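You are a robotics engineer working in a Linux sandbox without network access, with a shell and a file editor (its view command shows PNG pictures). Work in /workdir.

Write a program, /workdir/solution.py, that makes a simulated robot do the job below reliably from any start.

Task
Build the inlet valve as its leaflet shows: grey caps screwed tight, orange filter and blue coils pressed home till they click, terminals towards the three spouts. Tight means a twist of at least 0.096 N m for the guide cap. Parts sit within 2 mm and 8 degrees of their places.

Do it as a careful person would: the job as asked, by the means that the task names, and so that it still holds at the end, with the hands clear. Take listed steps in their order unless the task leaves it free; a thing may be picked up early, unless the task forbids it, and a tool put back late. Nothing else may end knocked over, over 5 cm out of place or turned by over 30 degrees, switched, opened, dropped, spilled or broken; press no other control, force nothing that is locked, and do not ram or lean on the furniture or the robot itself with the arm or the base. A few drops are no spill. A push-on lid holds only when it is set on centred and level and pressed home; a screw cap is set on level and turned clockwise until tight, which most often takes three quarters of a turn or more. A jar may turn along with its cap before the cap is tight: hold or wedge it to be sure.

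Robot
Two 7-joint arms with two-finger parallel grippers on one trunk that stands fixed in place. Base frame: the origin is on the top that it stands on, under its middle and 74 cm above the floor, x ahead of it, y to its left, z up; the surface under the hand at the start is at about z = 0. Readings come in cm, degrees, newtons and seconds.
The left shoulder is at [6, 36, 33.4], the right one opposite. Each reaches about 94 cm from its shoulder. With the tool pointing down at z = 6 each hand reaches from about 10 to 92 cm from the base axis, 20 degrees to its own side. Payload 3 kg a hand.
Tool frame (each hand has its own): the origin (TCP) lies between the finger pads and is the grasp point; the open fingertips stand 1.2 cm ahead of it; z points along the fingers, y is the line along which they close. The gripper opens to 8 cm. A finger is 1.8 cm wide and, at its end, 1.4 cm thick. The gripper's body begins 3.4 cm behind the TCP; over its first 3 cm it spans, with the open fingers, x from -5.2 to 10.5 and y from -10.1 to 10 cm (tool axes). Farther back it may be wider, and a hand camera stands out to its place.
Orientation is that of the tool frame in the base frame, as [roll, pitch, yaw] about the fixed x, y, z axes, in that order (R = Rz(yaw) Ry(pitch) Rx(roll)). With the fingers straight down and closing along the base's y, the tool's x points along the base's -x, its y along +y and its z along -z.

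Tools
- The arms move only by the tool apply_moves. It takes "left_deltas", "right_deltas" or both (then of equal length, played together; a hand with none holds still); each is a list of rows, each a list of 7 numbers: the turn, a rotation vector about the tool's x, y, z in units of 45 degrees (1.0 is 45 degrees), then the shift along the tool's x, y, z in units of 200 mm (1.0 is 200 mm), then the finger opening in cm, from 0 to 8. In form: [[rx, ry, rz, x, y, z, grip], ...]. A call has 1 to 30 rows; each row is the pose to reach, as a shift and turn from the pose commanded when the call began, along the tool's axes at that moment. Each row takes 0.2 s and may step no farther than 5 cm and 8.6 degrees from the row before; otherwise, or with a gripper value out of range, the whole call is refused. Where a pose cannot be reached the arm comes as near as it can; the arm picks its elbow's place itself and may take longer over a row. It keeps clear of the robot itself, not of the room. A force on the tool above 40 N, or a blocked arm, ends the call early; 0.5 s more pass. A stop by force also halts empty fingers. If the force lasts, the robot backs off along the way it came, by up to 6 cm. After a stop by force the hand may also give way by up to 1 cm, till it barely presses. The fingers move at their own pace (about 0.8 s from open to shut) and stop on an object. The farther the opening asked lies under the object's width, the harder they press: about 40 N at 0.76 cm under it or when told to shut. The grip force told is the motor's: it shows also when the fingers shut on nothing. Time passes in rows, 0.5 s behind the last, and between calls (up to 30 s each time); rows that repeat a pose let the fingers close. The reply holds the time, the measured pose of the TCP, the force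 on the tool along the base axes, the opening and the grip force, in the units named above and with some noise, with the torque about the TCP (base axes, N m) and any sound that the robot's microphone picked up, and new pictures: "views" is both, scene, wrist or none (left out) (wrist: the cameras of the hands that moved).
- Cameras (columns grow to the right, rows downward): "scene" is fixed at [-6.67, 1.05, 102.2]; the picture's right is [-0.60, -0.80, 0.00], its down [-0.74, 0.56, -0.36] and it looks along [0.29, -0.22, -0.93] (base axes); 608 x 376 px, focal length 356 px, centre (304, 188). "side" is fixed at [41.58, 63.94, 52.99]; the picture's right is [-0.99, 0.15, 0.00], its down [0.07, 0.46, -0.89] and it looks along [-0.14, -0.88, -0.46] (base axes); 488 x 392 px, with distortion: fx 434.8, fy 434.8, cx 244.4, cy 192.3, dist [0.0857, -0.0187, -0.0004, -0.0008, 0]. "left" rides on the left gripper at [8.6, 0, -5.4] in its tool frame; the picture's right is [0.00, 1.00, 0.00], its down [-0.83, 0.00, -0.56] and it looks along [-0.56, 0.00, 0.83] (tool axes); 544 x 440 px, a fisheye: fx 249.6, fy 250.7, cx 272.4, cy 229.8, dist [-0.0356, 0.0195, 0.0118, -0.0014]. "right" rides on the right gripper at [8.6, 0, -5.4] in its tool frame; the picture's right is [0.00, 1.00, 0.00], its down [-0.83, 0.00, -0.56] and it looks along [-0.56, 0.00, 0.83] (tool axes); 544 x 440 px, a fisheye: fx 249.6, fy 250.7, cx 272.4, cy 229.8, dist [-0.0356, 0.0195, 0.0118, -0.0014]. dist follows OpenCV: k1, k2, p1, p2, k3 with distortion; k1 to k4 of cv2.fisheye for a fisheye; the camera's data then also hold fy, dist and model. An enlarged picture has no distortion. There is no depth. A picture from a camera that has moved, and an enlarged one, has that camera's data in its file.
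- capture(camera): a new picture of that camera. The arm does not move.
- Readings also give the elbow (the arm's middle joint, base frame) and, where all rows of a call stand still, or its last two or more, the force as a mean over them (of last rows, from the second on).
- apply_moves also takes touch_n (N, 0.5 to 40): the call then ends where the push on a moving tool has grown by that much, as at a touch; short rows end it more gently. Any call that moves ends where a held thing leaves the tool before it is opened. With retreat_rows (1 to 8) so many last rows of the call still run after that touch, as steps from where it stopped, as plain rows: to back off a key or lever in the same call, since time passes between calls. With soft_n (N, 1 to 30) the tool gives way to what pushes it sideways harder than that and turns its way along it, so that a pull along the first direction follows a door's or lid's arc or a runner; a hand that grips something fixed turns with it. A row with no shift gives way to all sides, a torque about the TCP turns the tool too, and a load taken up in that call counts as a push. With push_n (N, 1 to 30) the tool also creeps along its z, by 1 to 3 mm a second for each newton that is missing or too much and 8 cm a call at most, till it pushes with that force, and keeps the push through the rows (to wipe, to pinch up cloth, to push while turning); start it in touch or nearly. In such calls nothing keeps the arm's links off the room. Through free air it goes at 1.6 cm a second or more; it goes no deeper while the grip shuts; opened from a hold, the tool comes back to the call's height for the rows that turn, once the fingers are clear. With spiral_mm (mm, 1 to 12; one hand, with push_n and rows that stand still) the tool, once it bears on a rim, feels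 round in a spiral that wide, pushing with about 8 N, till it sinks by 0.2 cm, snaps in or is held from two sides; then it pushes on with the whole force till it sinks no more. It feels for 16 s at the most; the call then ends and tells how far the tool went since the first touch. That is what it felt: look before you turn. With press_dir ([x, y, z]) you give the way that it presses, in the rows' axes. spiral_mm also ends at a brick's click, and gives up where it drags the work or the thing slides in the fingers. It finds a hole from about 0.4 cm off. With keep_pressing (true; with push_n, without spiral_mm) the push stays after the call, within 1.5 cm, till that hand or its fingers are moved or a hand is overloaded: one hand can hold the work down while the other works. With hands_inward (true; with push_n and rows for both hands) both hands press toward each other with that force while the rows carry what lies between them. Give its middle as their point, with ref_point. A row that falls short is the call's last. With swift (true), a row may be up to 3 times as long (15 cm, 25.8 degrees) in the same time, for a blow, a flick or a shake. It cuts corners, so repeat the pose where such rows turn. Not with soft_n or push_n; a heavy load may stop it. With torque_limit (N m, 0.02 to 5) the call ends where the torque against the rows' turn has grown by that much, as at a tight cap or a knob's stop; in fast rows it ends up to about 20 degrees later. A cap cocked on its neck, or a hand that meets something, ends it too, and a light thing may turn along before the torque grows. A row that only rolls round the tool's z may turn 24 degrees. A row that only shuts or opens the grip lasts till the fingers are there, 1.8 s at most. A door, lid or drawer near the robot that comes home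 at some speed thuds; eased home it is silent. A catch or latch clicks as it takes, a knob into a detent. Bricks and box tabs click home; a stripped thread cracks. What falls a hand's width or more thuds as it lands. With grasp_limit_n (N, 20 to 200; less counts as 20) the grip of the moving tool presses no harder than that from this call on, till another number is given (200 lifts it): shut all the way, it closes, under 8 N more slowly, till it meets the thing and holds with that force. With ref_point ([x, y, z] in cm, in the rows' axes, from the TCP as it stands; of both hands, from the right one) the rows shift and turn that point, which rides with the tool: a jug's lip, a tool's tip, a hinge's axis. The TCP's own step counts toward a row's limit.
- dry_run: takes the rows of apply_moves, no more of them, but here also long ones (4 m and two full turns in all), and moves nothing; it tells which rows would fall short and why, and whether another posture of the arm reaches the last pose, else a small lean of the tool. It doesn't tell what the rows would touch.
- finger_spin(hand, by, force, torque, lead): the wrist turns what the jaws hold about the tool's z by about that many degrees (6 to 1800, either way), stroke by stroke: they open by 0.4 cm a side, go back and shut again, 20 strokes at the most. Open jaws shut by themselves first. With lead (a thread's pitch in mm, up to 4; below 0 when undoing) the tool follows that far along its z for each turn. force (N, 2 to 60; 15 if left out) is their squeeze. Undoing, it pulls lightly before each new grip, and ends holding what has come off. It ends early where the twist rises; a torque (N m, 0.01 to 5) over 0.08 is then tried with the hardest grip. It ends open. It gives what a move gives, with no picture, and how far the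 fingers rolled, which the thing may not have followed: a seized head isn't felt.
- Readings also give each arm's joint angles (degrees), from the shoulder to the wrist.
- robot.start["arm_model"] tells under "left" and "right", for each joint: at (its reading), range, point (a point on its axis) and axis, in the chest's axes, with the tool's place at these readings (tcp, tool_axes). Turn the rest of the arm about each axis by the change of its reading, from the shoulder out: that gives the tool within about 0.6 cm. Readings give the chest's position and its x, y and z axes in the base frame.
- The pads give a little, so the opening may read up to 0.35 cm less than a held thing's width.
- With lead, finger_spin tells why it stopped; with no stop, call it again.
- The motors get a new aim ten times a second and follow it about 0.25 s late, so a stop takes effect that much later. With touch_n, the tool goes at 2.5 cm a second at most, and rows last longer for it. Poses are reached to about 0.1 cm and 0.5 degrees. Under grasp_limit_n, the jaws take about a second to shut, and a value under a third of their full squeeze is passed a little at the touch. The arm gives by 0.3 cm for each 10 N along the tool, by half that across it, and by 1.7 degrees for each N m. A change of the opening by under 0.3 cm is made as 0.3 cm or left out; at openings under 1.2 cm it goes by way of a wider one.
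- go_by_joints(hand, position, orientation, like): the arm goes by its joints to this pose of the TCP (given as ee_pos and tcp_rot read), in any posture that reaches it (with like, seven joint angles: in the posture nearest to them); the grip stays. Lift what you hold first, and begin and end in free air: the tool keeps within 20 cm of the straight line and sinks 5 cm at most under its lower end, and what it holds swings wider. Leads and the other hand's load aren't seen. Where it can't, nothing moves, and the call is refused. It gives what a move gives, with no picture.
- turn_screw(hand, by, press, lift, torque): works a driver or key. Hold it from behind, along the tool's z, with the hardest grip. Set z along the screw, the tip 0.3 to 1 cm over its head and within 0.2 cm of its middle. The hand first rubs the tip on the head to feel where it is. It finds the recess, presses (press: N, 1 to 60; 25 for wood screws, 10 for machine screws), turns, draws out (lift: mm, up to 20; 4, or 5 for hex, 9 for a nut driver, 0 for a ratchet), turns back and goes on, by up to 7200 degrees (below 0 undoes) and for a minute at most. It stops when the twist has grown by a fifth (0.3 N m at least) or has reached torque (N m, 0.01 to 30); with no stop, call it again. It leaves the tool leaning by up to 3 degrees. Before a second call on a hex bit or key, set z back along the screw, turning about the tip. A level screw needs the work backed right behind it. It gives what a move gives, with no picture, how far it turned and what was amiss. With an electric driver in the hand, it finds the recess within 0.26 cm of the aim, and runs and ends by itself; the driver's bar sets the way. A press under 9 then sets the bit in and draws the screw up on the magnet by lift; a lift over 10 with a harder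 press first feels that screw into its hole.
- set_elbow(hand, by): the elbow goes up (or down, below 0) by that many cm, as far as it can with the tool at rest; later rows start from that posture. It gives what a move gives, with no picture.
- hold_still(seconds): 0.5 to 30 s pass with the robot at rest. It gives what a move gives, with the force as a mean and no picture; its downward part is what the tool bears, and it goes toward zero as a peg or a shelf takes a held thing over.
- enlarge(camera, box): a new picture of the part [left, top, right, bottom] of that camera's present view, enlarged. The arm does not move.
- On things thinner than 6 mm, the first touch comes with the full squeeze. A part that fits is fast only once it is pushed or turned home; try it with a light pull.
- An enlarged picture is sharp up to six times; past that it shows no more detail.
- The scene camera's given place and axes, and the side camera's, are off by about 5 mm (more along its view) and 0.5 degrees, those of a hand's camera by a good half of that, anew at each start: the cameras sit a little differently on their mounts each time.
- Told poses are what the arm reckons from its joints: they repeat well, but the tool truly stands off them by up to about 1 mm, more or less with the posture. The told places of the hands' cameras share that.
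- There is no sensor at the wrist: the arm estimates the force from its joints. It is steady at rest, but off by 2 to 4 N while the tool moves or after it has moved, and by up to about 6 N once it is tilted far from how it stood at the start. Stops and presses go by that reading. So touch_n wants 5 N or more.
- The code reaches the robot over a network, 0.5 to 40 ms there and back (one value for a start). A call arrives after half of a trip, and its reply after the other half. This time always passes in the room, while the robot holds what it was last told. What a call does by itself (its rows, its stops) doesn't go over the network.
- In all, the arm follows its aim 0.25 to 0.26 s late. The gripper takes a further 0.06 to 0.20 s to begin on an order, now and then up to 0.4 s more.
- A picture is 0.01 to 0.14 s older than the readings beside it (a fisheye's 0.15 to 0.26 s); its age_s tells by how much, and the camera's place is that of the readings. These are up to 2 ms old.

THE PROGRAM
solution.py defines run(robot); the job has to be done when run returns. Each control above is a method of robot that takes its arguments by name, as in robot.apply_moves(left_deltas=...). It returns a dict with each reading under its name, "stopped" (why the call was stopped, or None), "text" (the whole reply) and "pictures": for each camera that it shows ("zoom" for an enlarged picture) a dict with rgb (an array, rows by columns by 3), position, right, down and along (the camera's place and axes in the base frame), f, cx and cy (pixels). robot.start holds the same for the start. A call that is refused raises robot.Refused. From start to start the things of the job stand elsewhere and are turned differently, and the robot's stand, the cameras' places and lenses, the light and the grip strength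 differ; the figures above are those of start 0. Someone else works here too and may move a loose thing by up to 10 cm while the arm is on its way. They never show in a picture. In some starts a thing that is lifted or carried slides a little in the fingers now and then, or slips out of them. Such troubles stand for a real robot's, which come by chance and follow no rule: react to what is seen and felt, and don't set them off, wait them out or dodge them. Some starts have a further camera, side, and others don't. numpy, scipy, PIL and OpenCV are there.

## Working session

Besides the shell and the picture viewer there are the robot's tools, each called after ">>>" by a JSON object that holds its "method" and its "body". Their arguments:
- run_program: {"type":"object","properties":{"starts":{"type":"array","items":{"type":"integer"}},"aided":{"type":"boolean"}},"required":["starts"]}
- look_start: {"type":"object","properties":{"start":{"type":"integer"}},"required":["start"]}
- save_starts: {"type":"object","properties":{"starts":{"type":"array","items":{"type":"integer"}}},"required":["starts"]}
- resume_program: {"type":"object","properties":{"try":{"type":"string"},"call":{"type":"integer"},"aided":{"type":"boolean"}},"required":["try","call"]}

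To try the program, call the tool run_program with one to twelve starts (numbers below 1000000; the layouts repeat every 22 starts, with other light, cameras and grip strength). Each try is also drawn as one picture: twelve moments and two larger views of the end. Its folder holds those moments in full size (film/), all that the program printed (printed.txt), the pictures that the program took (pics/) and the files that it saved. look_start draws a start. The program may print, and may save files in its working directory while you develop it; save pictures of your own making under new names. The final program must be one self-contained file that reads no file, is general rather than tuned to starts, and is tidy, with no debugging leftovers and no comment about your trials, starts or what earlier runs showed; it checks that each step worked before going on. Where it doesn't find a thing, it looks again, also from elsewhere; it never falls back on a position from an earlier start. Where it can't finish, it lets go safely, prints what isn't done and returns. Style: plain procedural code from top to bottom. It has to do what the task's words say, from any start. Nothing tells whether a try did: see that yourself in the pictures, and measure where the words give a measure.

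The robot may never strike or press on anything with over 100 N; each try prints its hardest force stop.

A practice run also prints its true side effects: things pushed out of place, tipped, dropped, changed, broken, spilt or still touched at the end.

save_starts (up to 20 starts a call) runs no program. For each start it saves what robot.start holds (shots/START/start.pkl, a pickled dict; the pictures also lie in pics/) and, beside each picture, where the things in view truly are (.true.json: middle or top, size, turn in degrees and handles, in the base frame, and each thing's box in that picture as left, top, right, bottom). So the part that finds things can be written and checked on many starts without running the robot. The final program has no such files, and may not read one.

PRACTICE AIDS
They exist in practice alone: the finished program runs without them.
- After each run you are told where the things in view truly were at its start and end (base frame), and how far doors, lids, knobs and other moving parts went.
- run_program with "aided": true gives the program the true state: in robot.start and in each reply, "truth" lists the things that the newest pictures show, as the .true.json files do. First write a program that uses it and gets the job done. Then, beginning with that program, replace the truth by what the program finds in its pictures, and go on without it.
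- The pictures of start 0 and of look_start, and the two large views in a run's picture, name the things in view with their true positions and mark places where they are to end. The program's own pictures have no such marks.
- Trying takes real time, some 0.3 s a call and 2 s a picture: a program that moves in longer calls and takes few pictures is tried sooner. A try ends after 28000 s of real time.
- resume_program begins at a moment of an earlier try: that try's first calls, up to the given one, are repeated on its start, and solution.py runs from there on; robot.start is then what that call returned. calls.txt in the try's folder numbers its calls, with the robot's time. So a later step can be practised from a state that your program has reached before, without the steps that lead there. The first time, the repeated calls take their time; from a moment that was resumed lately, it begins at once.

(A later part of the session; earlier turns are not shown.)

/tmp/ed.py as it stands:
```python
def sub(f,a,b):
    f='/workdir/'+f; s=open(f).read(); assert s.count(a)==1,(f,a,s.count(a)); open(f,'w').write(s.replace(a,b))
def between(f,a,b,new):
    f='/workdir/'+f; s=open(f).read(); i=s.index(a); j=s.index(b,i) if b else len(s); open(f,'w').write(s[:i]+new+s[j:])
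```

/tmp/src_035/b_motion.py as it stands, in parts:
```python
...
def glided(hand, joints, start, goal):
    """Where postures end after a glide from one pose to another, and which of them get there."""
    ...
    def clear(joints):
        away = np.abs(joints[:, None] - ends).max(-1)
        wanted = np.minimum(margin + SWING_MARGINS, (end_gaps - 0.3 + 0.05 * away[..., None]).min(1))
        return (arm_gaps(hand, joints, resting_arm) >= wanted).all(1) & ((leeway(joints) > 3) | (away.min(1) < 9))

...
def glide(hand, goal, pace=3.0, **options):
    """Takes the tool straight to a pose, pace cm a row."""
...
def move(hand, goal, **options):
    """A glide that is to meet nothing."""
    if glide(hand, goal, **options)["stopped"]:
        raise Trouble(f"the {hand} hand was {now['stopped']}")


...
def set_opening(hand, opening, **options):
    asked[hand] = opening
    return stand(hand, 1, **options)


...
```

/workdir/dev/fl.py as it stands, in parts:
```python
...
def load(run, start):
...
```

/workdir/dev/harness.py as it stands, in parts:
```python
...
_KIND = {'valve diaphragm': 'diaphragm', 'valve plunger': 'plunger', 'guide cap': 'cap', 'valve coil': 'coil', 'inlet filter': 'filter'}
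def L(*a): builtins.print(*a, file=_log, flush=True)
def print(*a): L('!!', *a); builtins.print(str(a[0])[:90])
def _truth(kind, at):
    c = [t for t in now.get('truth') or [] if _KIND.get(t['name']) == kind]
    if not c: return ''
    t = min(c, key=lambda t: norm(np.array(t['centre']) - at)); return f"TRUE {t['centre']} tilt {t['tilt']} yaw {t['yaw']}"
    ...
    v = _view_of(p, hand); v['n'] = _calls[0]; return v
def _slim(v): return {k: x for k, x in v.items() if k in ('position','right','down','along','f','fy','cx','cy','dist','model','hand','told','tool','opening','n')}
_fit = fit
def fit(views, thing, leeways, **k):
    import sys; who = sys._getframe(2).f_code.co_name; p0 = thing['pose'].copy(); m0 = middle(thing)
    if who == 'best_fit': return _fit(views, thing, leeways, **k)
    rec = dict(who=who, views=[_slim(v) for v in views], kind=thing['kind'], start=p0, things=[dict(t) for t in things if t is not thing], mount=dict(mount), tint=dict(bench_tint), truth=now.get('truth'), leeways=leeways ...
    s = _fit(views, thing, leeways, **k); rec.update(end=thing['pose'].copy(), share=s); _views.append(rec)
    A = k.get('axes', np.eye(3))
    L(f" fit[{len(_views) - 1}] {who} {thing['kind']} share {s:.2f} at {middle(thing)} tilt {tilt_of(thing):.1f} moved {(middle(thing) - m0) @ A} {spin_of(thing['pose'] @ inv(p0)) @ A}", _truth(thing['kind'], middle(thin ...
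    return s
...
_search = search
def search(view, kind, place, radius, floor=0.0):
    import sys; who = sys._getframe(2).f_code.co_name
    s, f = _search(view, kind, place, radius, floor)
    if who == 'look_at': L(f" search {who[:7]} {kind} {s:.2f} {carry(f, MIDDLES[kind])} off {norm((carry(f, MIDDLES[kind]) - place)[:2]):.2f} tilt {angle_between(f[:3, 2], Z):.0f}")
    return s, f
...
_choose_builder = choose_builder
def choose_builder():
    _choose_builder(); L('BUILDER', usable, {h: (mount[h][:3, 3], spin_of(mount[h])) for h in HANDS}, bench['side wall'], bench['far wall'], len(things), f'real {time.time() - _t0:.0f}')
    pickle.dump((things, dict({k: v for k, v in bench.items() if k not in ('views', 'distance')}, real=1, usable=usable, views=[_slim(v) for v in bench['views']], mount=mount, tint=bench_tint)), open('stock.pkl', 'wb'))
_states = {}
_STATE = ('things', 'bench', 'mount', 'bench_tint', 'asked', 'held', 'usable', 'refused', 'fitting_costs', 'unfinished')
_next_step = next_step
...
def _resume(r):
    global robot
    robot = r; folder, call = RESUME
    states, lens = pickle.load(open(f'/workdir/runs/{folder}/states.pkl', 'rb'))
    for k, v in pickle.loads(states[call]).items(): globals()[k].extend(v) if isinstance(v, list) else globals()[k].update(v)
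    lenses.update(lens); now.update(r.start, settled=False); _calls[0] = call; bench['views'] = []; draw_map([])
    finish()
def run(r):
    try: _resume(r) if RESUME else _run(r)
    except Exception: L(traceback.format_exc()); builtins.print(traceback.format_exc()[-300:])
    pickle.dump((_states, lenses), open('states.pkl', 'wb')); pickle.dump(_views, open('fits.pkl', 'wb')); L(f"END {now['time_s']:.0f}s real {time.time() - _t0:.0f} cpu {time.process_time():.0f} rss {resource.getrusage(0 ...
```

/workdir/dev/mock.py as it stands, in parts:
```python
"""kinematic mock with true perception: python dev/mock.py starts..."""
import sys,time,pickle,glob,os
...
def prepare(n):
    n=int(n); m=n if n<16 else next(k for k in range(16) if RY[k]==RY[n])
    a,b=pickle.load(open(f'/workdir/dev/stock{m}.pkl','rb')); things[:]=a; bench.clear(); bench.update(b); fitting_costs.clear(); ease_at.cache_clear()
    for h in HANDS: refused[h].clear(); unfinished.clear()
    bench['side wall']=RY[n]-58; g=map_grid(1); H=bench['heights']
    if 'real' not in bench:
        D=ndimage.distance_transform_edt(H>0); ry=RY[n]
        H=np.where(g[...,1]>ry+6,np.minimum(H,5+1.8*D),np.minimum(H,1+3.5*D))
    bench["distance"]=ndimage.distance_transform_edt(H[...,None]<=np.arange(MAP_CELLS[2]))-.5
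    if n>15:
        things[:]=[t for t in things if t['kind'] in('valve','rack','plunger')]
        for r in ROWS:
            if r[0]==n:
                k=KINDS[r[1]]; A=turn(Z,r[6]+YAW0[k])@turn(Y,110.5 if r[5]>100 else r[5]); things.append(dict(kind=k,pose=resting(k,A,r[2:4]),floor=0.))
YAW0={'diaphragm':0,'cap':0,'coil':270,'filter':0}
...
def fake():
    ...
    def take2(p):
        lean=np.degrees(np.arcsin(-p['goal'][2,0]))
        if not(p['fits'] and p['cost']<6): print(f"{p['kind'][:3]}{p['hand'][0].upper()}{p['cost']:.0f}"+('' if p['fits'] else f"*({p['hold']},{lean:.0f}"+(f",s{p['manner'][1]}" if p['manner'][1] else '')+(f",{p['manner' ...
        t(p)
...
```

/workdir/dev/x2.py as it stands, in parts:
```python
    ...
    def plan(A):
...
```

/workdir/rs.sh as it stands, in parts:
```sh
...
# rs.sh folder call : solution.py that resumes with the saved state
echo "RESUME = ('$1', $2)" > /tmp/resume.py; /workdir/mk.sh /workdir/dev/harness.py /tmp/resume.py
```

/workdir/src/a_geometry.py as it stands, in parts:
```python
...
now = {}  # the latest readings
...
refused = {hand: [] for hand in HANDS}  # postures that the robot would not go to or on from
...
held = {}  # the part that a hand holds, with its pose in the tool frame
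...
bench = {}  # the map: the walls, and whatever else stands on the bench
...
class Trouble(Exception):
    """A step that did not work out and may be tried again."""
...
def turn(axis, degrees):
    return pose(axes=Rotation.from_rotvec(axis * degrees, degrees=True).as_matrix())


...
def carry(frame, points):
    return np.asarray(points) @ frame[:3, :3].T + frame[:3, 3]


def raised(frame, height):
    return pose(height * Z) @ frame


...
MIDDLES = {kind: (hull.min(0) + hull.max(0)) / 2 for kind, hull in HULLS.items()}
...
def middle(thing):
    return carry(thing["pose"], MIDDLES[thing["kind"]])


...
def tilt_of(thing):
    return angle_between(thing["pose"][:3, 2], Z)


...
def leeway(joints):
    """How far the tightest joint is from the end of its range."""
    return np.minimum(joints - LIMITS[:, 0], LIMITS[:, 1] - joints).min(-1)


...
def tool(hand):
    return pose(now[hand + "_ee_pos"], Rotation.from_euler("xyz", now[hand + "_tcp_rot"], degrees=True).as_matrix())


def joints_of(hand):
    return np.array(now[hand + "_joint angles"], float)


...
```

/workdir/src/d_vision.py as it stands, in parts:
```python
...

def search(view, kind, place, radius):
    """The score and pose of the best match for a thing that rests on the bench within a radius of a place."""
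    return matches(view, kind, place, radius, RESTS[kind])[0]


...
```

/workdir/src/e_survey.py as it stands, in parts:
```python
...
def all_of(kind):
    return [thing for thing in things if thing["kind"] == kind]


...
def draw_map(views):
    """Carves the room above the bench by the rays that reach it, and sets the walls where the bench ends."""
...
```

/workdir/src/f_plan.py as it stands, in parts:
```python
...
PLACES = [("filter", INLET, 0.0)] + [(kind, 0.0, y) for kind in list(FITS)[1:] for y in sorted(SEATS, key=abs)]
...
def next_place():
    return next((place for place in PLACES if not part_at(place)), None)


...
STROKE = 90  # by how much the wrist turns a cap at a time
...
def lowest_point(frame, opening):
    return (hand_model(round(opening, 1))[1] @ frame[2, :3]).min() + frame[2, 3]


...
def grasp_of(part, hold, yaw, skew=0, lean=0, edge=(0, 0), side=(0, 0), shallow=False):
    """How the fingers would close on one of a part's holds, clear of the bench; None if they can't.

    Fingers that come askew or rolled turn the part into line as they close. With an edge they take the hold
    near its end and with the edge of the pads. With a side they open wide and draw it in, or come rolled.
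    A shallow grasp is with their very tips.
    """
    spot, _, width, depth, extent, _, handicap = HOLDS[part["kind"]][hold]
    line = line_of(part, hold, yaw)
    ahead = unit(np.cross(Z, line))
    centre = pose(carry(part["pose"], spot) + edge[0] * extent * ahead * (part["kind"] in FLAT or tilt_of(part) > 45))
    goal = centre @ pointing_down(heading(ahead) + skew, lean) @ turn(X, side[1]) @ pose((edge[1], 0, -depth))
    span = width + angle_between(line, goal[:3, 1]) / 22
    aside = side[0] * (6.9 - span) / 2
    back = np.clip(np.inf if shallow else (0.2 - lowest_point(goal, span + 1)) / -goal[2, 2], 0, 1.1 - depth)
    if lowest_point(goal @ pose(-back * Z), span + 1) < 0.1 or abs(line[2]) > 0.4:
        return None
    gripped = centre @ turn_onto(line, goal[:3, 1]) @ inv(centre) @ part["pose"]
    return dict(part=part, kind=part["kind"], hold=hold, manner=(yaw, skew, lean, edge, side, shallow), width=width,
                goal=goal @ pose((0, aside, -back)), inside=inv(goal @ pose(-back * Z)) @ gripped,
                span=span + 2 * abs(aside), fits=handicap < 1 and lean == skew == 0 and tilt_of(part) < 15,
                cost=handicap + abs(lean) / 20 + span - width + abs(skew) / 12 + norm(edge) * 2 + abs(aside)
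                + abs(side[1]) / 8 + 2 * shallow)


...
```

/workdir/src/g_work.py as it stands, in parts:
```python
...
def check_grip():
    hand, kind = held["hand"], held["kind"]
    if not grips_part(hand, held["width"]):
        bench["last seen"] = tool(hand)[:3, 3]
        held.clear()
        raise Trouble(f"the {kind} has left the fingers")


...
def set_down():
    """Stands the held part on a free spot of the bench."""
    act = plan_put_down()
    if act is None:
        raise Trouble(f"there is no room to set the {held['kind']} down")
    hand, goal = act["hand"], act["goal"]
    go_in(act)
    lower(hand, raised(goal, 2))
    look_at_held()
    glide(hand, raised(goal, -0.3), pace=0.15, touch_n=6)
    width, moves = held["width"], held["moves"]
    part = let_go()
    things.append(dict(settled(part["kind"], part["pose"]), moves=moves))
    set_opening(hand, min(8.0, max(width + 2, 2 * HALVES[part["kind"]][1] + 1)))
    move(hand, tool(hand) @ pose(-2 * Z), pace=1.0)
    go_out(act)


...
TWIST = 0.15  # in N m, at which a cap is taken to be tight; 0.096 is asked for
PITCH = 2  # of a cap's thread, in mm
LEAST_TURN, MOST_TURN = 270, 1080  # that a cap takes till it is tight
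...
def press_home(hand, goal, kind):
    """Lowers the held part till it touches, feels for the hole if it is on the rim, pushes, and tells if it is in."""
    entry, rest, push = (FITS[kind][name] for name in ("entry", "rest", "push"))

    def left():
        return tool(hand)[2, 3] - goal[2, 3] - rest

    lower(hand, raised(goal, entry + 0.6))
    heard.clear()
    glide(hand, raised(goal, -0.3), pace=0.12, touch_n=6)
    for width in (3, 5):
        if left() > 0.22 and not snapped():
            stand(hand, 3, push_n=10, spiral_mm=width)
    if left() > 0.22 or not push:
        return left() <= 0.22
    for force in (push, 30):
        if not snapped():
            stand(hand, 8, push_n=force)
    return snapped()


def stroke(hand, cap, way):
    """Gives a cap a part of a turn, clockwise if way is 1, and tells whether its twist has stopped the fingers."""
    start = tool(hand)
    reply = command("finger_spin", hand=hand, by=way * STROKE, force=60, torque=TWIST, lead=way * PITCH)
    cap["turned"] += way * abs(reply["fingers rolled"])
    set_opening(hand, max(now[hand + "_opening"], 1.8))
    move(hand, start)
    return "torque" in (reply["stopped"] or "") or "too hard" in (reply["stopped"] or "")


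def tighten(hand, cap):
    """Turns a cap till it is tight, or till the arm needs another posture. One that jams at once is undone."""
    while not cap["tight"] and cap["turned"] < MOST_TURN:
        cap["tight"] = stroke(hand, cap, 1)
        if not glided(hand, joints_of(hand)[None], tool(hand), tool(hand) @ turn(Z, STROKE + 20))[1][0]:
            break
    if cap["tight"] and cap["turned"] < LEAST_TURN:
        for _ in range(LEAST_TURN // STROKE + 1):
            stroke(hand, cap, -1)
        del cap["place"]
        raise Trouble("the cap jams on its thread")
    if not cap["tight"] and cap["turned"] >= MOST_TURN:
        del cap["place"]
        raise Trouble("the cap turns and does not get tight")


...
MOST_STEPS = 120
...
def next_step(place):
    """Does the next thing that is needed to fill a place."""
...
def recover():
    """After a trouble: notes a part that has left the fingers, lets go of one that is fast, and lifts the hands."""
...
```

```bash
cd /workdir; grep -h -i -E "slip|left the|leaves|no longer (in|held)|fell|thud" runs/03[0-5]_start*/log.txt | sed -E 's/ +/ /g' | cut -c1-330 | head -20; echo; grep -n -E "^  #[0-9]+ [0-9]+s fi" runs/035_start7/log.txt | sed -E 's/ +/ /g' | cut -c1-330 | head -30
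```

```text
 #268 440s go l dq 19 [ 26.73 -13.56 14.15] q[ -3 46 73 126 -58 55 -189] F[0.1, 1.1, -0.8] op 0.0 25.2 heard: thud stopped (left hand): the held thing left the tool
!! the left arm was stopped (left hand): the held thing left the tool; the commanded pose is now the measured one
 #131 227s ap r n6 {'touch_n': 8} [ 31.07 -38.64 6.74] q[ 132 -19 -125 156 131 -20 -22] F[-0.8, -3.3, 1.6] op 0.0 28.9 stopped in row 6 (right hand): the held thing left the tool
!! the right hand was stopped in row 6 (right hand): the held thing left the tool; the commanded pose is now the measured one
 #746 1398s ap r n4 [ 44.58 -60.32 4.89] q[ 90 -33 -131 140 -57 30 -23] F[2.2, 1.6, -0.6] op 0.0 0.1 stopped in row 1 (right hand): the held thing left the tool
!! the right hand was stopped in row 1 (right hand): the held thing left the tool; the commanded pose is now the measured one
 #878 1583s go r dq 10 [ 32.96 -62.77 14.87] q[ 58 2 -98 148 -13 50 30] F[1.0, 1.2, 0.5] op 0.0 29.0 heard: thud stopped (right hand): the held thing left the tool
!! the right arm was stopped (right hand): the held thing left the tool; the commanded pose is now the measured one

484: #478 833s fi r {'by': 90, 'force': 60, 'torque': 0.15, 'lead': 2} [ 31.05 -43.49 6.91] q[-37 15 27 150 157 -18 42] F[2.1, 2.6, 1.8] op 1.87 0.1 fingers rolled: 90.0 strokes: 2
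487: #481 844s fi r {'by': 90, 'force': 60, 'torque': 0.15, 'lead': 2} [ 31.05 -43.46 6.93] q[-42 16 33 151 152 -18 49] F[1.8, 1.5, 0.6] op 1.87 0.1 fingers rolled: 90.0 strokes: 2
490: #484 855s fi r {'by': 90, 'force': 60, 'torque': 0.15, 'lead': 2} [ 31.08 -43.52 7.03] q[-44 16 34 150 152 -18 48] F[0.2, 0.6, -0.3] op 1.85 0.1 fingers rolled: 90.0 strokes: 2
493: #487 866s fi r {'by': 90, 'force': 60, 'torque': 0.15, 'lead': 2} [ 31.08 -43.52 6.94] q[-43 16 34 150 151 -18 49] F[2.3, 1.3, 1.8] op 1.87 0.0 fingers rolled: 90.0 strokes: 2
496: #490 877s fi r {'by': 90, 'force': 60, 'torque': 0.15, 'lead': 2} [ 31.11 -43.52 7.01] q[-43 16 34 150 151 -19 49] F[0.9, 1.6, 1.0] op 1.87 0.0 fingers rolled: 90.0 strokes: 2
499: #493 896s fi r {'by': 90, 'force': 60, 'torque': 0.15, 'lead': 2} [ 30.98 -43.45 6.95] q[-44 16 35 151 150 -18 48] F[2.3, 1.4, -0.1] op 1.87 0.0 fingers rolled: 62.0 strokes: 3 stopped: the twist at the wrist rose to the torque asked for
569: #558 1011s fi r {'by': 90, 'force': 60, 'torque': 0.15, 'lead': 2} [ 31.04 -38.29 7.02] q[-27 14 29 152 157 -17 38] F[2.4, 0.5, 0.8] op 1.91 0.2 fingers rolled: 90.0 strokes: 2
572: #561 1023s fi r {'by': 90, 'force': 60, 'torque': 0.15, 'lead': 2} [ 31.01 -38.19 6.94] q[-31 15 35 153 150 -17 48] F[2.0, 0.6, 0.1] op 1.91 0.0 fingers rolled: 90.0 strokes: 2
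575: #564 1034s fi r {'by': 90, 'force': 60, 'torque': 0.15, 'lead': 2} [ 31. -38.26 6.82] q[-32 15 36 153 149 -17 48] F[1.2, 1.3, 1.1] op 1.91 0.0 fingers rolled: 90.0 strokes: 2
578: #567 1045s fi r {'by': 90, 'force': 60, 'torque': 0.15, 'lead': 2} [ 31.03 -38.26 6.88] q[-31 15 36 153 148 -17 49] F[0.7, 1.3, 1.2] op 1.89 0.1 fingers rolled: 90.0 strokes: 2
581: #570 1056s fi r {'by': 90, 'force': 60, 'torque': 0.15, 'lead': 2} [ 31.05 -38.29 6.76] q[-32 15 36 153 148 -17 49] F[0.8, 2.1, 0.8] op 1.91 0.0 fingers rolled: 90.0 strokes: 2
584: #573 1067s fi r {'by': 90, 'force': 60, 'torque': 0.15, 'lead': 2} [ 31.04 -38.27 6.83] q[-32 15 36 154 148 -17 50] F[1.4, 0.8, 1.2] op 1.89 0.0 fingers rolled: 90.0 strokes: 2
587: #576 1083s fi r {'by': 90, 'force': 60, 'torque': 0.15, 'lead': 2} [ 31.01 -38.27 6.83] q[-52 20 60 158 124 -20 -7] F[2.2, 0.0, 0.4] op 1.89 0.0 fingers rolled: 2.0 strokes: 2 stopped: the twist at the wrist rose to the torque asked for
673: #655 1226s fi r {'by': 90, 'force': 60, 'torque': 0.15, 'lead': 2} [ 30.92 -48.72 6.97] q[ 81 44 -80 168 87 42 99] F[1.7, 2.0, 1.6] op 1.91 0.1 fingers rolled: 90.0 strokes: 2
685: #667 1250s fi r {'by': 90, 'force': 60, 'torque': 0.15, 'lead': 2} [ 31.03 -48.68 6.8 ] q[ 81 49 -80 168 88 48 83] F[1.5, 2.3, 1.9] op 1.91 0.0 fingers rolled: 90.0 strokes: 2
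688: #670 1261s fi r {'by': 90, 'force': 60, 'torque': 0.15, 'lead': 2} [ 30.97 -48.67 6.85] q[ 79 37 -80 168 83 36 84] F[1.8, 0.7, 0.8] op 1.91 0.0 fingers rolled: 90.0 strokes: 2
691: #673 1272s fi r {'by': 90, 'force': 60, 'torque': 0.15, 'lead': 2} [ 31.02 -48.67 6.78] q[ 76 29 -80 168 79 29 85] F[3.1, 2.5, 2.1] op 1.91 0.2 fingers rolled: 90.0 strokes: 2
694: #676 1283s fi r {'by': 90, 'force': 60, 'torque': 0.15, 'lead': 2} [ 30.96 -48.71 6.75] q[ 74 24 -79 169 75 24 87] F[3.0, 1.3, 2.1] op 1.91 0.0 fingers rolled: 90.0 strokes: 2
697: #679 1291s fi r {'by': 90, 'force': 60, 'torque': 0.15, 'lead': 2} [ 31.02 -48.71 6.85] q[ 70 13 -78 170 63 14 30] F[2.3, 0.9, 2.6] op 1.1 37.1 stopped: the force on the tool passed its limit at 42 N (the readings are from after the stop) fingers rolled: 21.0 strokes: 1
700: #682 1296s fi r {'by': 90, 'force': 60, 'torque': 0.15, 'lead': 2} [ 31.05 -48.72 6.8 ] q[ 67 9 -78 172 55 12 9] F[2.0, 1.1, 3.1] op 1.1 37.0 stopped: the force on the tool passed its limit at 40 N (the readings are from after the stop) fingers rolled: 0.0 strokes: 0
703: #685 1300s fi r {'by': 90, 'force': 60, 'torque': 0.15, 'lead': 2} [ 31.04 -48.71 6.8 ] q[ 68 10 -78 172 56 12 8] F[2.8, 0.4, 1.8] op 1.1 36.8 stopped: the force on the tool passed its limit at 40 N (the readings are from after the stop) fingers rolled: 0.0 strokes: 0
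706: #688 1305s fi r {'by': 90, 'force': 60, 'torque': 0.15, 'lead': 2} [ 31.04 -48.7 6.89] q[ 69 8 -80 172 52 11 14] F[1.9, 0.8, -0.4] op 1.1 37.1 stopped: the force on the tool passed its limit at 49 N (the readings are from after the stop) fingers rolled: 1.0 strokes: 1
709: #691 1309s fi r {'by': 90, 'force': 60, 'torque': 0.15, 'lead': 2} [ 31.08 -48.82 6.81] q[ 66 8 -77 172 52 10 11] F[2.8, 0.4, 1.6] op 1.1 36.6 stopped: the force on the tool passed its limit at 42 N (the readings are from after the stop) fingers rolled: 0.0 strokes: 0
712: #694 1312s fi r {'by': 90, 'force': 60, 'torque': 0.15, 'lead': 2} [ 31.05 -48.82 6.83] q[ 66 8 -77 172 52 10 11] F[3.3, 1.9, 1.5] op 1.1 36.8 stopped: the force on the tool passed its limit at 40 N (the readings are from after the stop) fingers rolled: 0.0 strokes: 0
715: #697 1316s fi r {'by': 90, 'force': 60, 'torque': 0.15, 'lead': 2} [ 31.05 -48.81 6.82] q[ 67 9 -78 172 54 11 10] F[0.7, 2.9, 7.1] op 1.1 37.0 stopped: the force on the tool passed its limit at 44 N (the readings are from after the stop) fingers rolled: 0.0 strokes: 0
718: #700 1320s fi r {'by': 90, 'force': 60, 'torque': 0.15, 'lead': 2} [ 31.06 -48.88 6.83] q[ 67 9 -78 172 54 11 10] F[3.4, 0.7, 1.4] op 1.1 37.5 stopped: the force on the tool passed its limit at 58 N (the readings are from after the stop) fingers rolled: 0.0 strokes: 0
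721: #703 1323s fi r {'by': 90, 'force': 60, 'torque': 0.15, 'lead': 2} [ 31.04 -48.73 6.82] q[ 67 9 -77 172 55 11 9] F[2.4, 2.1, 2.7] op 1.1 37.1 stopped: the force on the tool passed its limit at 40 N (the readings are from after the stop) fingers rolled: 0.0 strokes: 0
724: #706 1327s fi r {'by': 90, 'force': 60, 'torque': 0.15, 'lead': 2} [ 31.05 -48.67 6.77] q[ 67 9 -77 172 56 11 9] F[-1.9, 5.6, 14.7] op 1.1 36.7 stopped: the force on the tool passed its limit at 40 N (the readings are from after the stop) fingers rolled: 0.0 strokes: 0
727: #709 1332s fi r {'by': 90, 'force': 60, 'torque': 0.15, 'lead': 2} [ 31.03 -48.67 6.79] q[ 67 10 -77 172 57 11 8] F[2.0, 1.4, 2.7] op 1.1 37.3 stopped: the force on the tool passed its limit at 40 N (the readings are from after the stop) fingers rolled: 0.0 strokes: 0
730: #712 1336s fi r {'by': 90, 'force': 60, 'torque': 0.15, 'lead': 2} [ 31.02 -48.69 6.83] q[ 68 10 -78 172 57 11 8] F[1.5, 1.5, 1.9] op 1.1 36.4 stopped: the force on the tool passed its limit at 47 N (the readings are from after the stop) fingers rolled: 0.0 strokes: 0
```

```bash
cd /workdir; python - <<'EOF'
exec(open('/workdir/dev/ed.py').read())
between('src/g_work.py','def stroke(hand, cap, way):','    if not cap["tight"] and cap["turned"] >= MOST_TURN:','''def stroke(hand, cap, way, start):
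    """Gives a cap a part of a turn, clockwise if way is 1, and tells whether its twist has stopped the fingers."""
    reply = command("finger_spin", hand=hand, by=way * STROKE, force=60, torque=TWIST, lead=way * PITCH)
    cap["turned"] += way * abs(reply["fingers rolled"])
    stopped, posture = reply["stopped"] or "", joints_of(hand)
    set_opening(hand, max(now[hand + "_opening"], 1.8))
    move(hand, start)
    if "passed its limit" in stopped or "blocked" in stopped:
        refused[hand].append(posture)
        raise Trouble("the arm can't turn the cap in this posture")
    return "torque" in stopped or "too hard" in stopped


def tighten(hand, cap):
    """Turns a cap till it is tight, or till the arm needs another posture. One that jams at once is undone."""
    start = tool(hand)
    while not cap["tight"] and cap["turned"] < MOST_TURN:
        cap["tight"] = stroke(hand, cap, 1, start)
        joints, good = glided(hand, joints_of(hand)[None], start, start @ turn(Z, STROKE + 20))
        if not good[0] or leeway(joints_of(hand)) < 5:
            break
    if cap["tight"] and cap["turned"] < LEAST_TURN:
        for _ in range(LEAST_TURN // STROKE + 1):
            stroke(hand, cap, -1, start)
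        del cap["place"]
        raise Trouble("the cap jams on its thread")
''')
sub('src/g_work.py','''        joints, good = glided(hand, joints_of(hand)[None], start, start @ turn(Z, STROKE + 20))
        if not good[0] or leeway(joints_of(hand)) < 5:''','''        joints = joints_of(hand)
        if leeway(joints) < 5 or not glided(hand, joints[None], start, start @ turn(Z, STROKE + 20))[1][0]:''')
sub('src/g_work.py','''    glide(hand, raised(goal, -0.3), pace=0.12, touch_n=6)
''','''    glide(hand, raised(goal, -0.3), pace=0.12, touch_n=6)
    check_grip()
''')
sub('src/g_work.py','''    glide(hand, raised(goal, -0.3), pace=0.15, touch_n=6)
''','''    glide(hand, raised(goal, -min(0.3, lowest_point(goal, held["width"]) - 0.05)), pace=0.15, touch_n=6)
    check_grip()
''')
sub('src/f_plan.py','''fits=handicap < 1 and lean == skew == 0 and tilt_of(part) < 15,''','''fits=handicap < 1 and lean == skew == 0 and tilt_of(part) <= 15,''')
sub('dev/harness.py','''def search(view, kind, place, radius, floor=0.0):''','''def search(view, kind, place, radius):''')
sub('dev/harness.py','_search(view, kind, place, radius, floor)','_search(view, kind, place, radius)')
sub('dev/harness.py',"    if who == 'best_fit': return","    if who == 'best_fit' or sys._getframe(1).f_code.co_name == 'examine': return")
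sub('dev/harness.py',"import sys; who = sys._getframe(2).f_code.co_name; p0 = thing['pose'].copy(); m0 = middle(thing)\n    if who == 'best_fit' or sys._getframe(1).f_code.co_name == 'examine': return","import sys; who = sys._getframe(2).f_code.co_name; p0 = thing['pose'].copy(); m0 = middle(thing)\n    if who in ('best_fit', 'examine'): return")
sub('dev/harness.py',"'opening','n')}","'opening','n','aim','posture')}")
sub('dev/harness.py',"_states = {}\n",'''_exams = []; _seen = []
_two_views = two_views
def two_views(*a):
    v = _two_views(*a); _seen[:] = v or []; return v
_examine = examine
def examine(kind, frames):
    _seen.clear(); t0 = time.process_time(); p = _examine(kind, frames)
    _exams.append(dict(kind=kind, frames=frames, views=[_slim(v) for v in _seen], things=[dict(t) for t in things], mount=dict(mount), tint=dict(bench_tint), truth=now.get('truth'), result=dict(p)))
    L(f"EXAM[{len(_exams) - 1}] {kind} n{len(frames)} share {p['share']:.2f} at {middle(p)} tilt {tilt_of(p):.0f} {p.get('propped')}", _truth(kind, middle(p)), f'{time.process_time() - t0:.0f}s'); return p
_likely_matches = likely_matches
def likely_matches(kind, views):
    m = _likely_matches(kind, views)
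    if 'BUILT' in bench:
        _exams.append(dict(kind=kind, scan=[_slim(v) for v in views], things=[dict(t) for t in things], mount=dict(mount), tint=dict(bench_tint), truth=now.get('truth')))
        L(f"CAND[{len(_exams) - 1}] {kind} {len(m)}", *[f"{s:.2f}{carry(f, MIDDLES[kind])[:2].round(1)}" for s, f, v in m[:6]], [t['centre'] for t in now.get('truth') or [] if _KIND.get(t['name']) == kind and not any(norm(np.array(t['centre']) - middle(k)) < 0.9 for k in all_of(kind))])
    return m
_states = {}
''')
sub('dev/harness.py',"    _choose_builder(); L(","    _choose_builder(); bench['BUILT'] = 1; pickle.dump([{k: x for k, x in v.items() if k != 'colours'} for v in bench['survey']], open('survey.pkl', 'wb')); L(")
s=open('dev/harness.py').read().replace("('views', 'distance')","('views', 'distance', 'survey')")
s=s.replace("bench['views'] = []; draw_map([])","bench['views'] = []; bench['survey'] = pickle.load(open(f'/workdir/runs/{folder}/survey.pkl', 'rb')); pickle.dump(bench['survey'], open('survey.pkl', 'wb')); draw_map([])")
s=s.replace("pickle.dump(_views, open('fits.pkl', 'wb'));","pickle.dump(_views, open('fits.pkl', 'wb')); pickle.dump(_exams, open('exams.pkl', 'wb'));")
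open('dev/harness.py','w').write(s)
s=open('dev/mock.py').read().replace(",floor=0.))","))").replace("things[:]=a;","things[:]=[dict(t,propped=t['kind']=='plunger') for t in a];").replace("p['manner'][3:]!=((0,0),(0,0))","p['manner'][3:]!=((0,0),(0,0),False)")
open('dev/mock.py','w').write(s)
open('dev/x4.py','w').write('''

# ---- forced slips in the real flow (dev only)
_ODDS = dict(filter=0.7, diaphragm=0.45, plunger=0.7, cap=0.35, coil=0.3)
_LAST = 8
_arm = {}; _rng = []
MOST_TROUBLES = 22
_take4 = take
def take(plan):
    if not _rng: _rng.append(np.random.default_rng(int(abs(middle(all_of('coil')[0])[0] * 1e5))))
    key = next_place()
    if plan['kind'] == key[0] and key not in _arm:
        _arm[key] = True; _arm['count'] = int(_rng[0].integers(2, 10)) if _rng[0].random() < _ODDS[key[0]] else 0
    _take4(plan)
_command4 = command
def command(name, **k):
    h = held.get('hand')
    moving = h and (name == 'go_by_joints' and k['hand'] == h or name == 'apply_moves' and np.abs(np.array(k.get(h + '_deltas', [[0] * 7]))[:, :6]).max() > 0.02)
    if moving and _arm.get('count'):
        _arm['count'] -= 1
        if not _arm['count']:
            L('SLIP', held['kind'], carry(tool(h) @ held['inside'], MIDDLES[held['kind']]))
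            set_opening(h, held['width'] + 1.5); r = set_opening(h, 0.0); r['stopped'] = now['stopped'] = 'stopped: the held thing left the tool'
            return r
    return _command4(name, **k)
_next_place4 = next_place
def build():
    global PLACES
    troubles = 0
    for _ in range(MOST_STEPS):
        place = next_place()
        if place is None or PLACES.index(place) >= _LAST or troubles > MOST_TROUBLES: return
        try: next_step(place)
        except Trouble as trouble:
            print(trouble); troubles += 1; recover()
''')
s=open('ev.sh').read().replace('TAKE|','TAKE|SLIP|EXAM|CAND|'); open('ev.sh','w').write(s)
EOF
printf '_LAST = 2\n_ODDS.update(filter=1, diaphragm=1)\n' > /tmp/cfg.py; ./mk.sh dev/harness.py dev/x4.py /tmp/cfg.py; sed -n '/^def press_home/,/^def return_to/p' src/g_work.py
```

```text
def press_home(hand, goal, kind):
    """Lowers the held part till it touches, feels for the hole if it is on the rim, pushes, and tells if it is in."""
    entry, rest, push = (FITS[kind][name] for name in ("entry", "rest", "push"))

    def left():
        return tool(hand)[2, 3] - goal[2, 3] - rest

    lower(hand, raised(goal, entry + 0.6))
    heard.clear()
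    glide(hand, raised(goal, -0.3), pace=0.12, touch_n=6)
    check_grip()
    for width in (3, 5):
        if left() > 0.22 and not snapped():
            stand(hand, 3, push_n=10, spiral_mm=width)
    if left() > 0.22 or not push:
        return left() <= 0.22
    for force in (push, 30):
        if not snapped():
            stand(hand, 8, push_n=force)
    return snapped()


def stroke(hand, cap, way, start):
    """Gives a cap a part of a turn, clockwise if way is 1, and tells whether its twist has stopped the fingers."""
    reply = command("finger_spin", hand=hand, by=way * STROKE, force=60, torque=TWIST, lead=way * PITCH)
    cap["turned"] += way * abs(reply["fingers rolled"])
    stopped, posture = reply["stopped"] or "", joints_of(hand)
    set_opening(hand, max(now[hand + "_opening"], 1.8))
    move(hand, start)
    if "passed its limit" in stopped or "blocked" in stopped:
        refused[hand].append(posture)
        raise Trouble("the arm can't turn the cap in this posture")
    return "torque" in stopped or "too hard" in stopped


def tighten(hand, cap):
    """Turns a cap till it is tight, or till the arm needs another posture. One that jams at once is undone."""
    start = tool(hand)
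    while not cap["tight"] and cap["turned"] < MOST_TURN:
        cap["tight"] = stroke(hand, cap, 1, start)
        joints = joints_of(hand)
        if leeway(joints) < 5 or not glided(hand, joints[None], start, start @ turn(Z, STROKE + 20))[1][0]:
            break
    if cap["tight"] and cap["turned"] < LEAST_TURN:
        for _ in range(LEAST_TURN // STROKE + 1):
            stroke(hand, cap, -1, start)
        del cap["place"]
        raise Trouble("the cap jams on its thread")
    if not cap["tight"] and cap["turned"] >= MOST_TURN:
        del cap["place"]
        raise Trouble("the cap turns and does not get tight")


def return_to(cap):
```

>>> {"method": "run_program", "body": {"starts": [4,8,11], "aided": true}}

```text
start 4: the program ran to its end; ended at 3053 s after 2228 calls; force stops 0; side effects: none; picture: runs/037_start4/film.png
truly, at the start (base frame, cm): valve diaphragm middle [33.5, -40.9, 0.7], turned -89.0 degrees; valve plunger middle [25.3, -1.0, 1.9], turned 90.0 degrees; valve diaphragm middle [15.8, -11.5, 0.7], turned -115.0 degrees; valve plunger middle [29.5, -1.0, 1.9], turned 90.0 degrees; valve diaphragm middle [48.9, 2.0, 0.7], turned -12.0 degrees; valve plunger middle [33.7, -1.0, 1.9], turned 90.0 degrees; guide cap middle [21.4, -28.8, 1.3], turned -32.0 degrees; valve coil middle [39.3, -50.7, 1.4], turned 80.0 degrees; guide cap middle [22.4, -51.7, 1.3], turned 78.0 degrees; valve coil middle [43.4, -25.5, 1.4], turned 21.0 degrees; guide cap middle [41.1, -13.7, 1.3], turned 148.0 degrees; valve coil middle [22.6, -38.9, 1.4], turned -25.0 degrees; inlet filter middle [44.2, 6.1, 1.4], turned -8.0 degrees; valve leaflet middle [60.8, -23.4, 13.3], turned -95.0 degrees; blue plug middle [32.4, 11.8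, 3.1], turned 90.0 degrees; brown plug middle [28.6, 11.8, 3.1], turned 90.0 degrees
truly, at the end (base frame, cm): valve diaphragm middle [33.5, -40.9, 0.7], turned -89.0 degrees; valve plunger middle [25.3, -1.0, 1.9], turned 90.0 degrees; valve diaphragm middle [15.8, -11.5, 0.7], turned -115.0 degrees; valve plunger middle [29.5, -1.0, 1.9], turned 90.0 degrees; valve diaphragm middle [48.9, 2.0, 0.7], turned -12.0 degrees; valve plunger middle [33.7, -1.0, 1.9], turned 90.0 degrees; guide cap middle [21.4, -28.8, 1.3], turned -32.0 degrees; valve coil middle [39.3, -50.7, 1.4], turned 80.0 degrees; guide cap middle [22.4, -51.7, 1.3], turned 78.0 degrees; valve coil middle [22.9, -8.0, 1.4], turned -89.0 degrees; guide cap middle [41.1, -13.7, 1.3], turned 148.0 degrees; valve coil middle [45.2, -5.8, 1.4], turned 97.0 degrees; inlet filter middle [49.9, -24.2, 1.2], turned 43.0 degrees
the fingers did not close on the coil
the fingers did not close on the coil
the left hand was stopped: the held thing left the tool
there is no way to take a filter
a filter is no longer where it was
a filter is no longer where it was
the fingers did not close on the filter
a filter is no longer where it was
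a filter is no longer where it was
there is no way to take a filter
there is no way to take a filter
a filter is no longer where it was
the left hand does not get to where it should
a filter is no longer where it was
a filter is no longer where it was
a filter is no longer where it was
the fingers did not close on the filter
the fingers did not close on the filter
a filter is no longer where it was
there is no way to take a filter
the left hand does not get to where it should
the fingers did not close on the filter
the fingers did not close on the filter
a filter is no longer where it was
Not fitted: filter, diaphragm, diaphragm, diaphragm, plunger, plunger, plunger, cap, cap,

start 8: the program ran to its end; ended at 353 s after 221 calls; force stops 1, the hardest at 40 N; side effects: none; picture: runs/037_start8/film.png
truly, at the start (base frame, cm): valve diaphragm middle [39.8, -14.4, 0.7], turned -177.0 degrees; valve plunger middle [25.3, -21.0, 1.9], turned 90.0 degrees; valve diaphragm middle [19.4, -27.3, 0.7], turned 86.0 degrees; valve plunger middle [29.5, -21.0, 1.9], turned 90.0 degrees; valve diaphragm middle [23.2, -32.0, 0.7], turned -47.0 degrees; valve plunger middle [33.7, -21.0, 1.9], turned 90.0 degrees; guide cap middle [15.8, -56.9, 1.3], turned 56.0 degrees; valve coil middle [18.2, -44.0, 1.4], turned -90.0 degrees; guide cap middle [24.5, -52.0, 1.8], turned 34.0 degrees; valve coil middle [45.6, -42.6, 1.4], turned 138.0 degrees; guide cap middle [42.4, -35.1, 1.3], turned -27.0 degrees; valve coil middle [45.0, -52.4, 1.4], turned 171.0 degrees; inlet filter middle [40.7, -18.8, 1.4], turned -107.0 degrees; valve leaflet middle [61.4, -41.6, 13.3], turned -85.0 degrees; blue plug middle [32.4, -8.2, 3.1], turned 90.0 degrees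; brown plug middle [28.6, -8.2, 3.1], turned 90.0 degrees
truly, at the end (base frame, cm): valve diaphragm middle [31.0, -43.5, 3.8], turned 106.0 degrees; valve plunger middle [25.3, -21.0, 1.9], turned 90.0 degrees; valve diaphragm middle [19.4, -27.3, 0.7], turned 86.0 degrees; valve plunger middle [29.5, -21.0, 1.9], turned 90.0 degrees; valve diaphragm middle [23.2, -32.0, 0.7], turned -47.0 degrees; valve plunger middle [33.7, -21.0, 1.9], turned 90.0 degrees; guide cap middle [15.8, -56.9, 1.3], turned 56.0 degrees; valve coil middle [33.2, -64.0, 1.4], turned -31.0 degrees; guide cap middle [24.5, -52.0, 1.8], turned 34.0 degrees; valve coil middle [45.6, -42.6, 1.4], turned 138.0 degrees; guide cap middle [42.4, -35.1, 1.3], turned -27.0 degrees; valve coil middle [45.0, -52.4, 1.4], turned 171.0 degrees; inlet filter middle [36.6, -43.5, 4.5], turned -90.0 degrees
the right arm was stopped: the held thing left the tool
Not fitted: diaphragm, diaphragm, plunger, plunger, plunger, cap, cap, cap, coil, coil, co

start 11: the program ran to its end; ended at 868 s after 512 calls; force stops 0; side effects: none; picture: runs/037_start11/film.png
truly, at the start (base frame, cm): valve diaphragm middle [39.6, -4.9, 0.7], turned 25.0 degrees; valve plunger middle [25.3, -1.0, 1.9], turned 90.0 degrees; valve diaphragm middle [23.5, -39.1, 0.7], turned 75.0 degrees; valve plunger middle [29.5, -1.0, 1.9], turned 90.0 degrees; valve diaphragm middle [18.8, -7.2, 0.7], turned -125.0 degrees; valve plunger middle [33.7, -1.0, 1.9], turned 90.0 degrees; guide cap middle [28.4, -49.0, 1.3], turned 163.0 degrees; valve coil middle [17.8, -33.9, 1.4], turned 120.0 degrees; guide cap middle [43.9, -19.8, 1.3], turned -99.0 degrees; valve coil middle [18.5, -25.7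, 1.4], turned -133.0 degrees; guide cap middle [53.0, -45.5, 1.3], turned 153.0 degrees; valve coil middle [42.4, -40.8, 1.4], turned 119.0 degrees; inlet filter middle [46.9, -27.0, 1.4], turned -120.0 degrees; valve leaflet middle [60.4, -17.7, 13.3], turned -91.0 degrees; blue plug middle [32.4, 11.8, 3.1], turned 90.0 degrees; brown plug middle [28.6, 11.8, 3.1], turned 90.0 degrees
truly, at the end (base frame, cm): valve diaphragm middle [39.6, -4.9, 0.7], turned 25.0 degrees; valve plunger middle [25.3, -1.0, 1.9], turned 90.0 degrees; valve diaphragm middle [19.1, -16.0, 0.7], turned 74.0 degrees; valve plunger middle [29.5, -1.0, 1.9], turned 90.0 degrees; valve diaphragm middle [31.0, -23.5, 3.8], turned 147.0 degrees; valve plunger middle [33.7, -1.0, 1.9], turned 90.0 degrees; guide cap middle [28.4, -49.0, 1.3], turned 163.0 degrees; valve coil middle [15.5, -35.3, 1.4], turned 78.0 degrees; guide cap middle [43.4, -19.6, 1.3], turned -118.0 degrees; valve coil middle [33.0, -8.1, 1.4], turned 120.0 degrees; guide cap middle [53.0, -45.5, 1.3], turned 153.0 degrees; valve coil middle [42.4, -40.8, 1.4], turned 119.0 degrees; inlet filter middle [36.6, -23.5, 4.5], turned 90.0 degrees
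the fingers did not close on the coil
a coil is no longer where it was
the left arm was stopped: the held thing left the tool
the right arm was stopped (right hand): the held thing left the tool; the commanded pose i
the left hand was stopped: the held thing left the tool
Not fitted: diaphragm, diaphragm, plunger, plunger, plunger, cap, cap, cap, coil, coil, co
```

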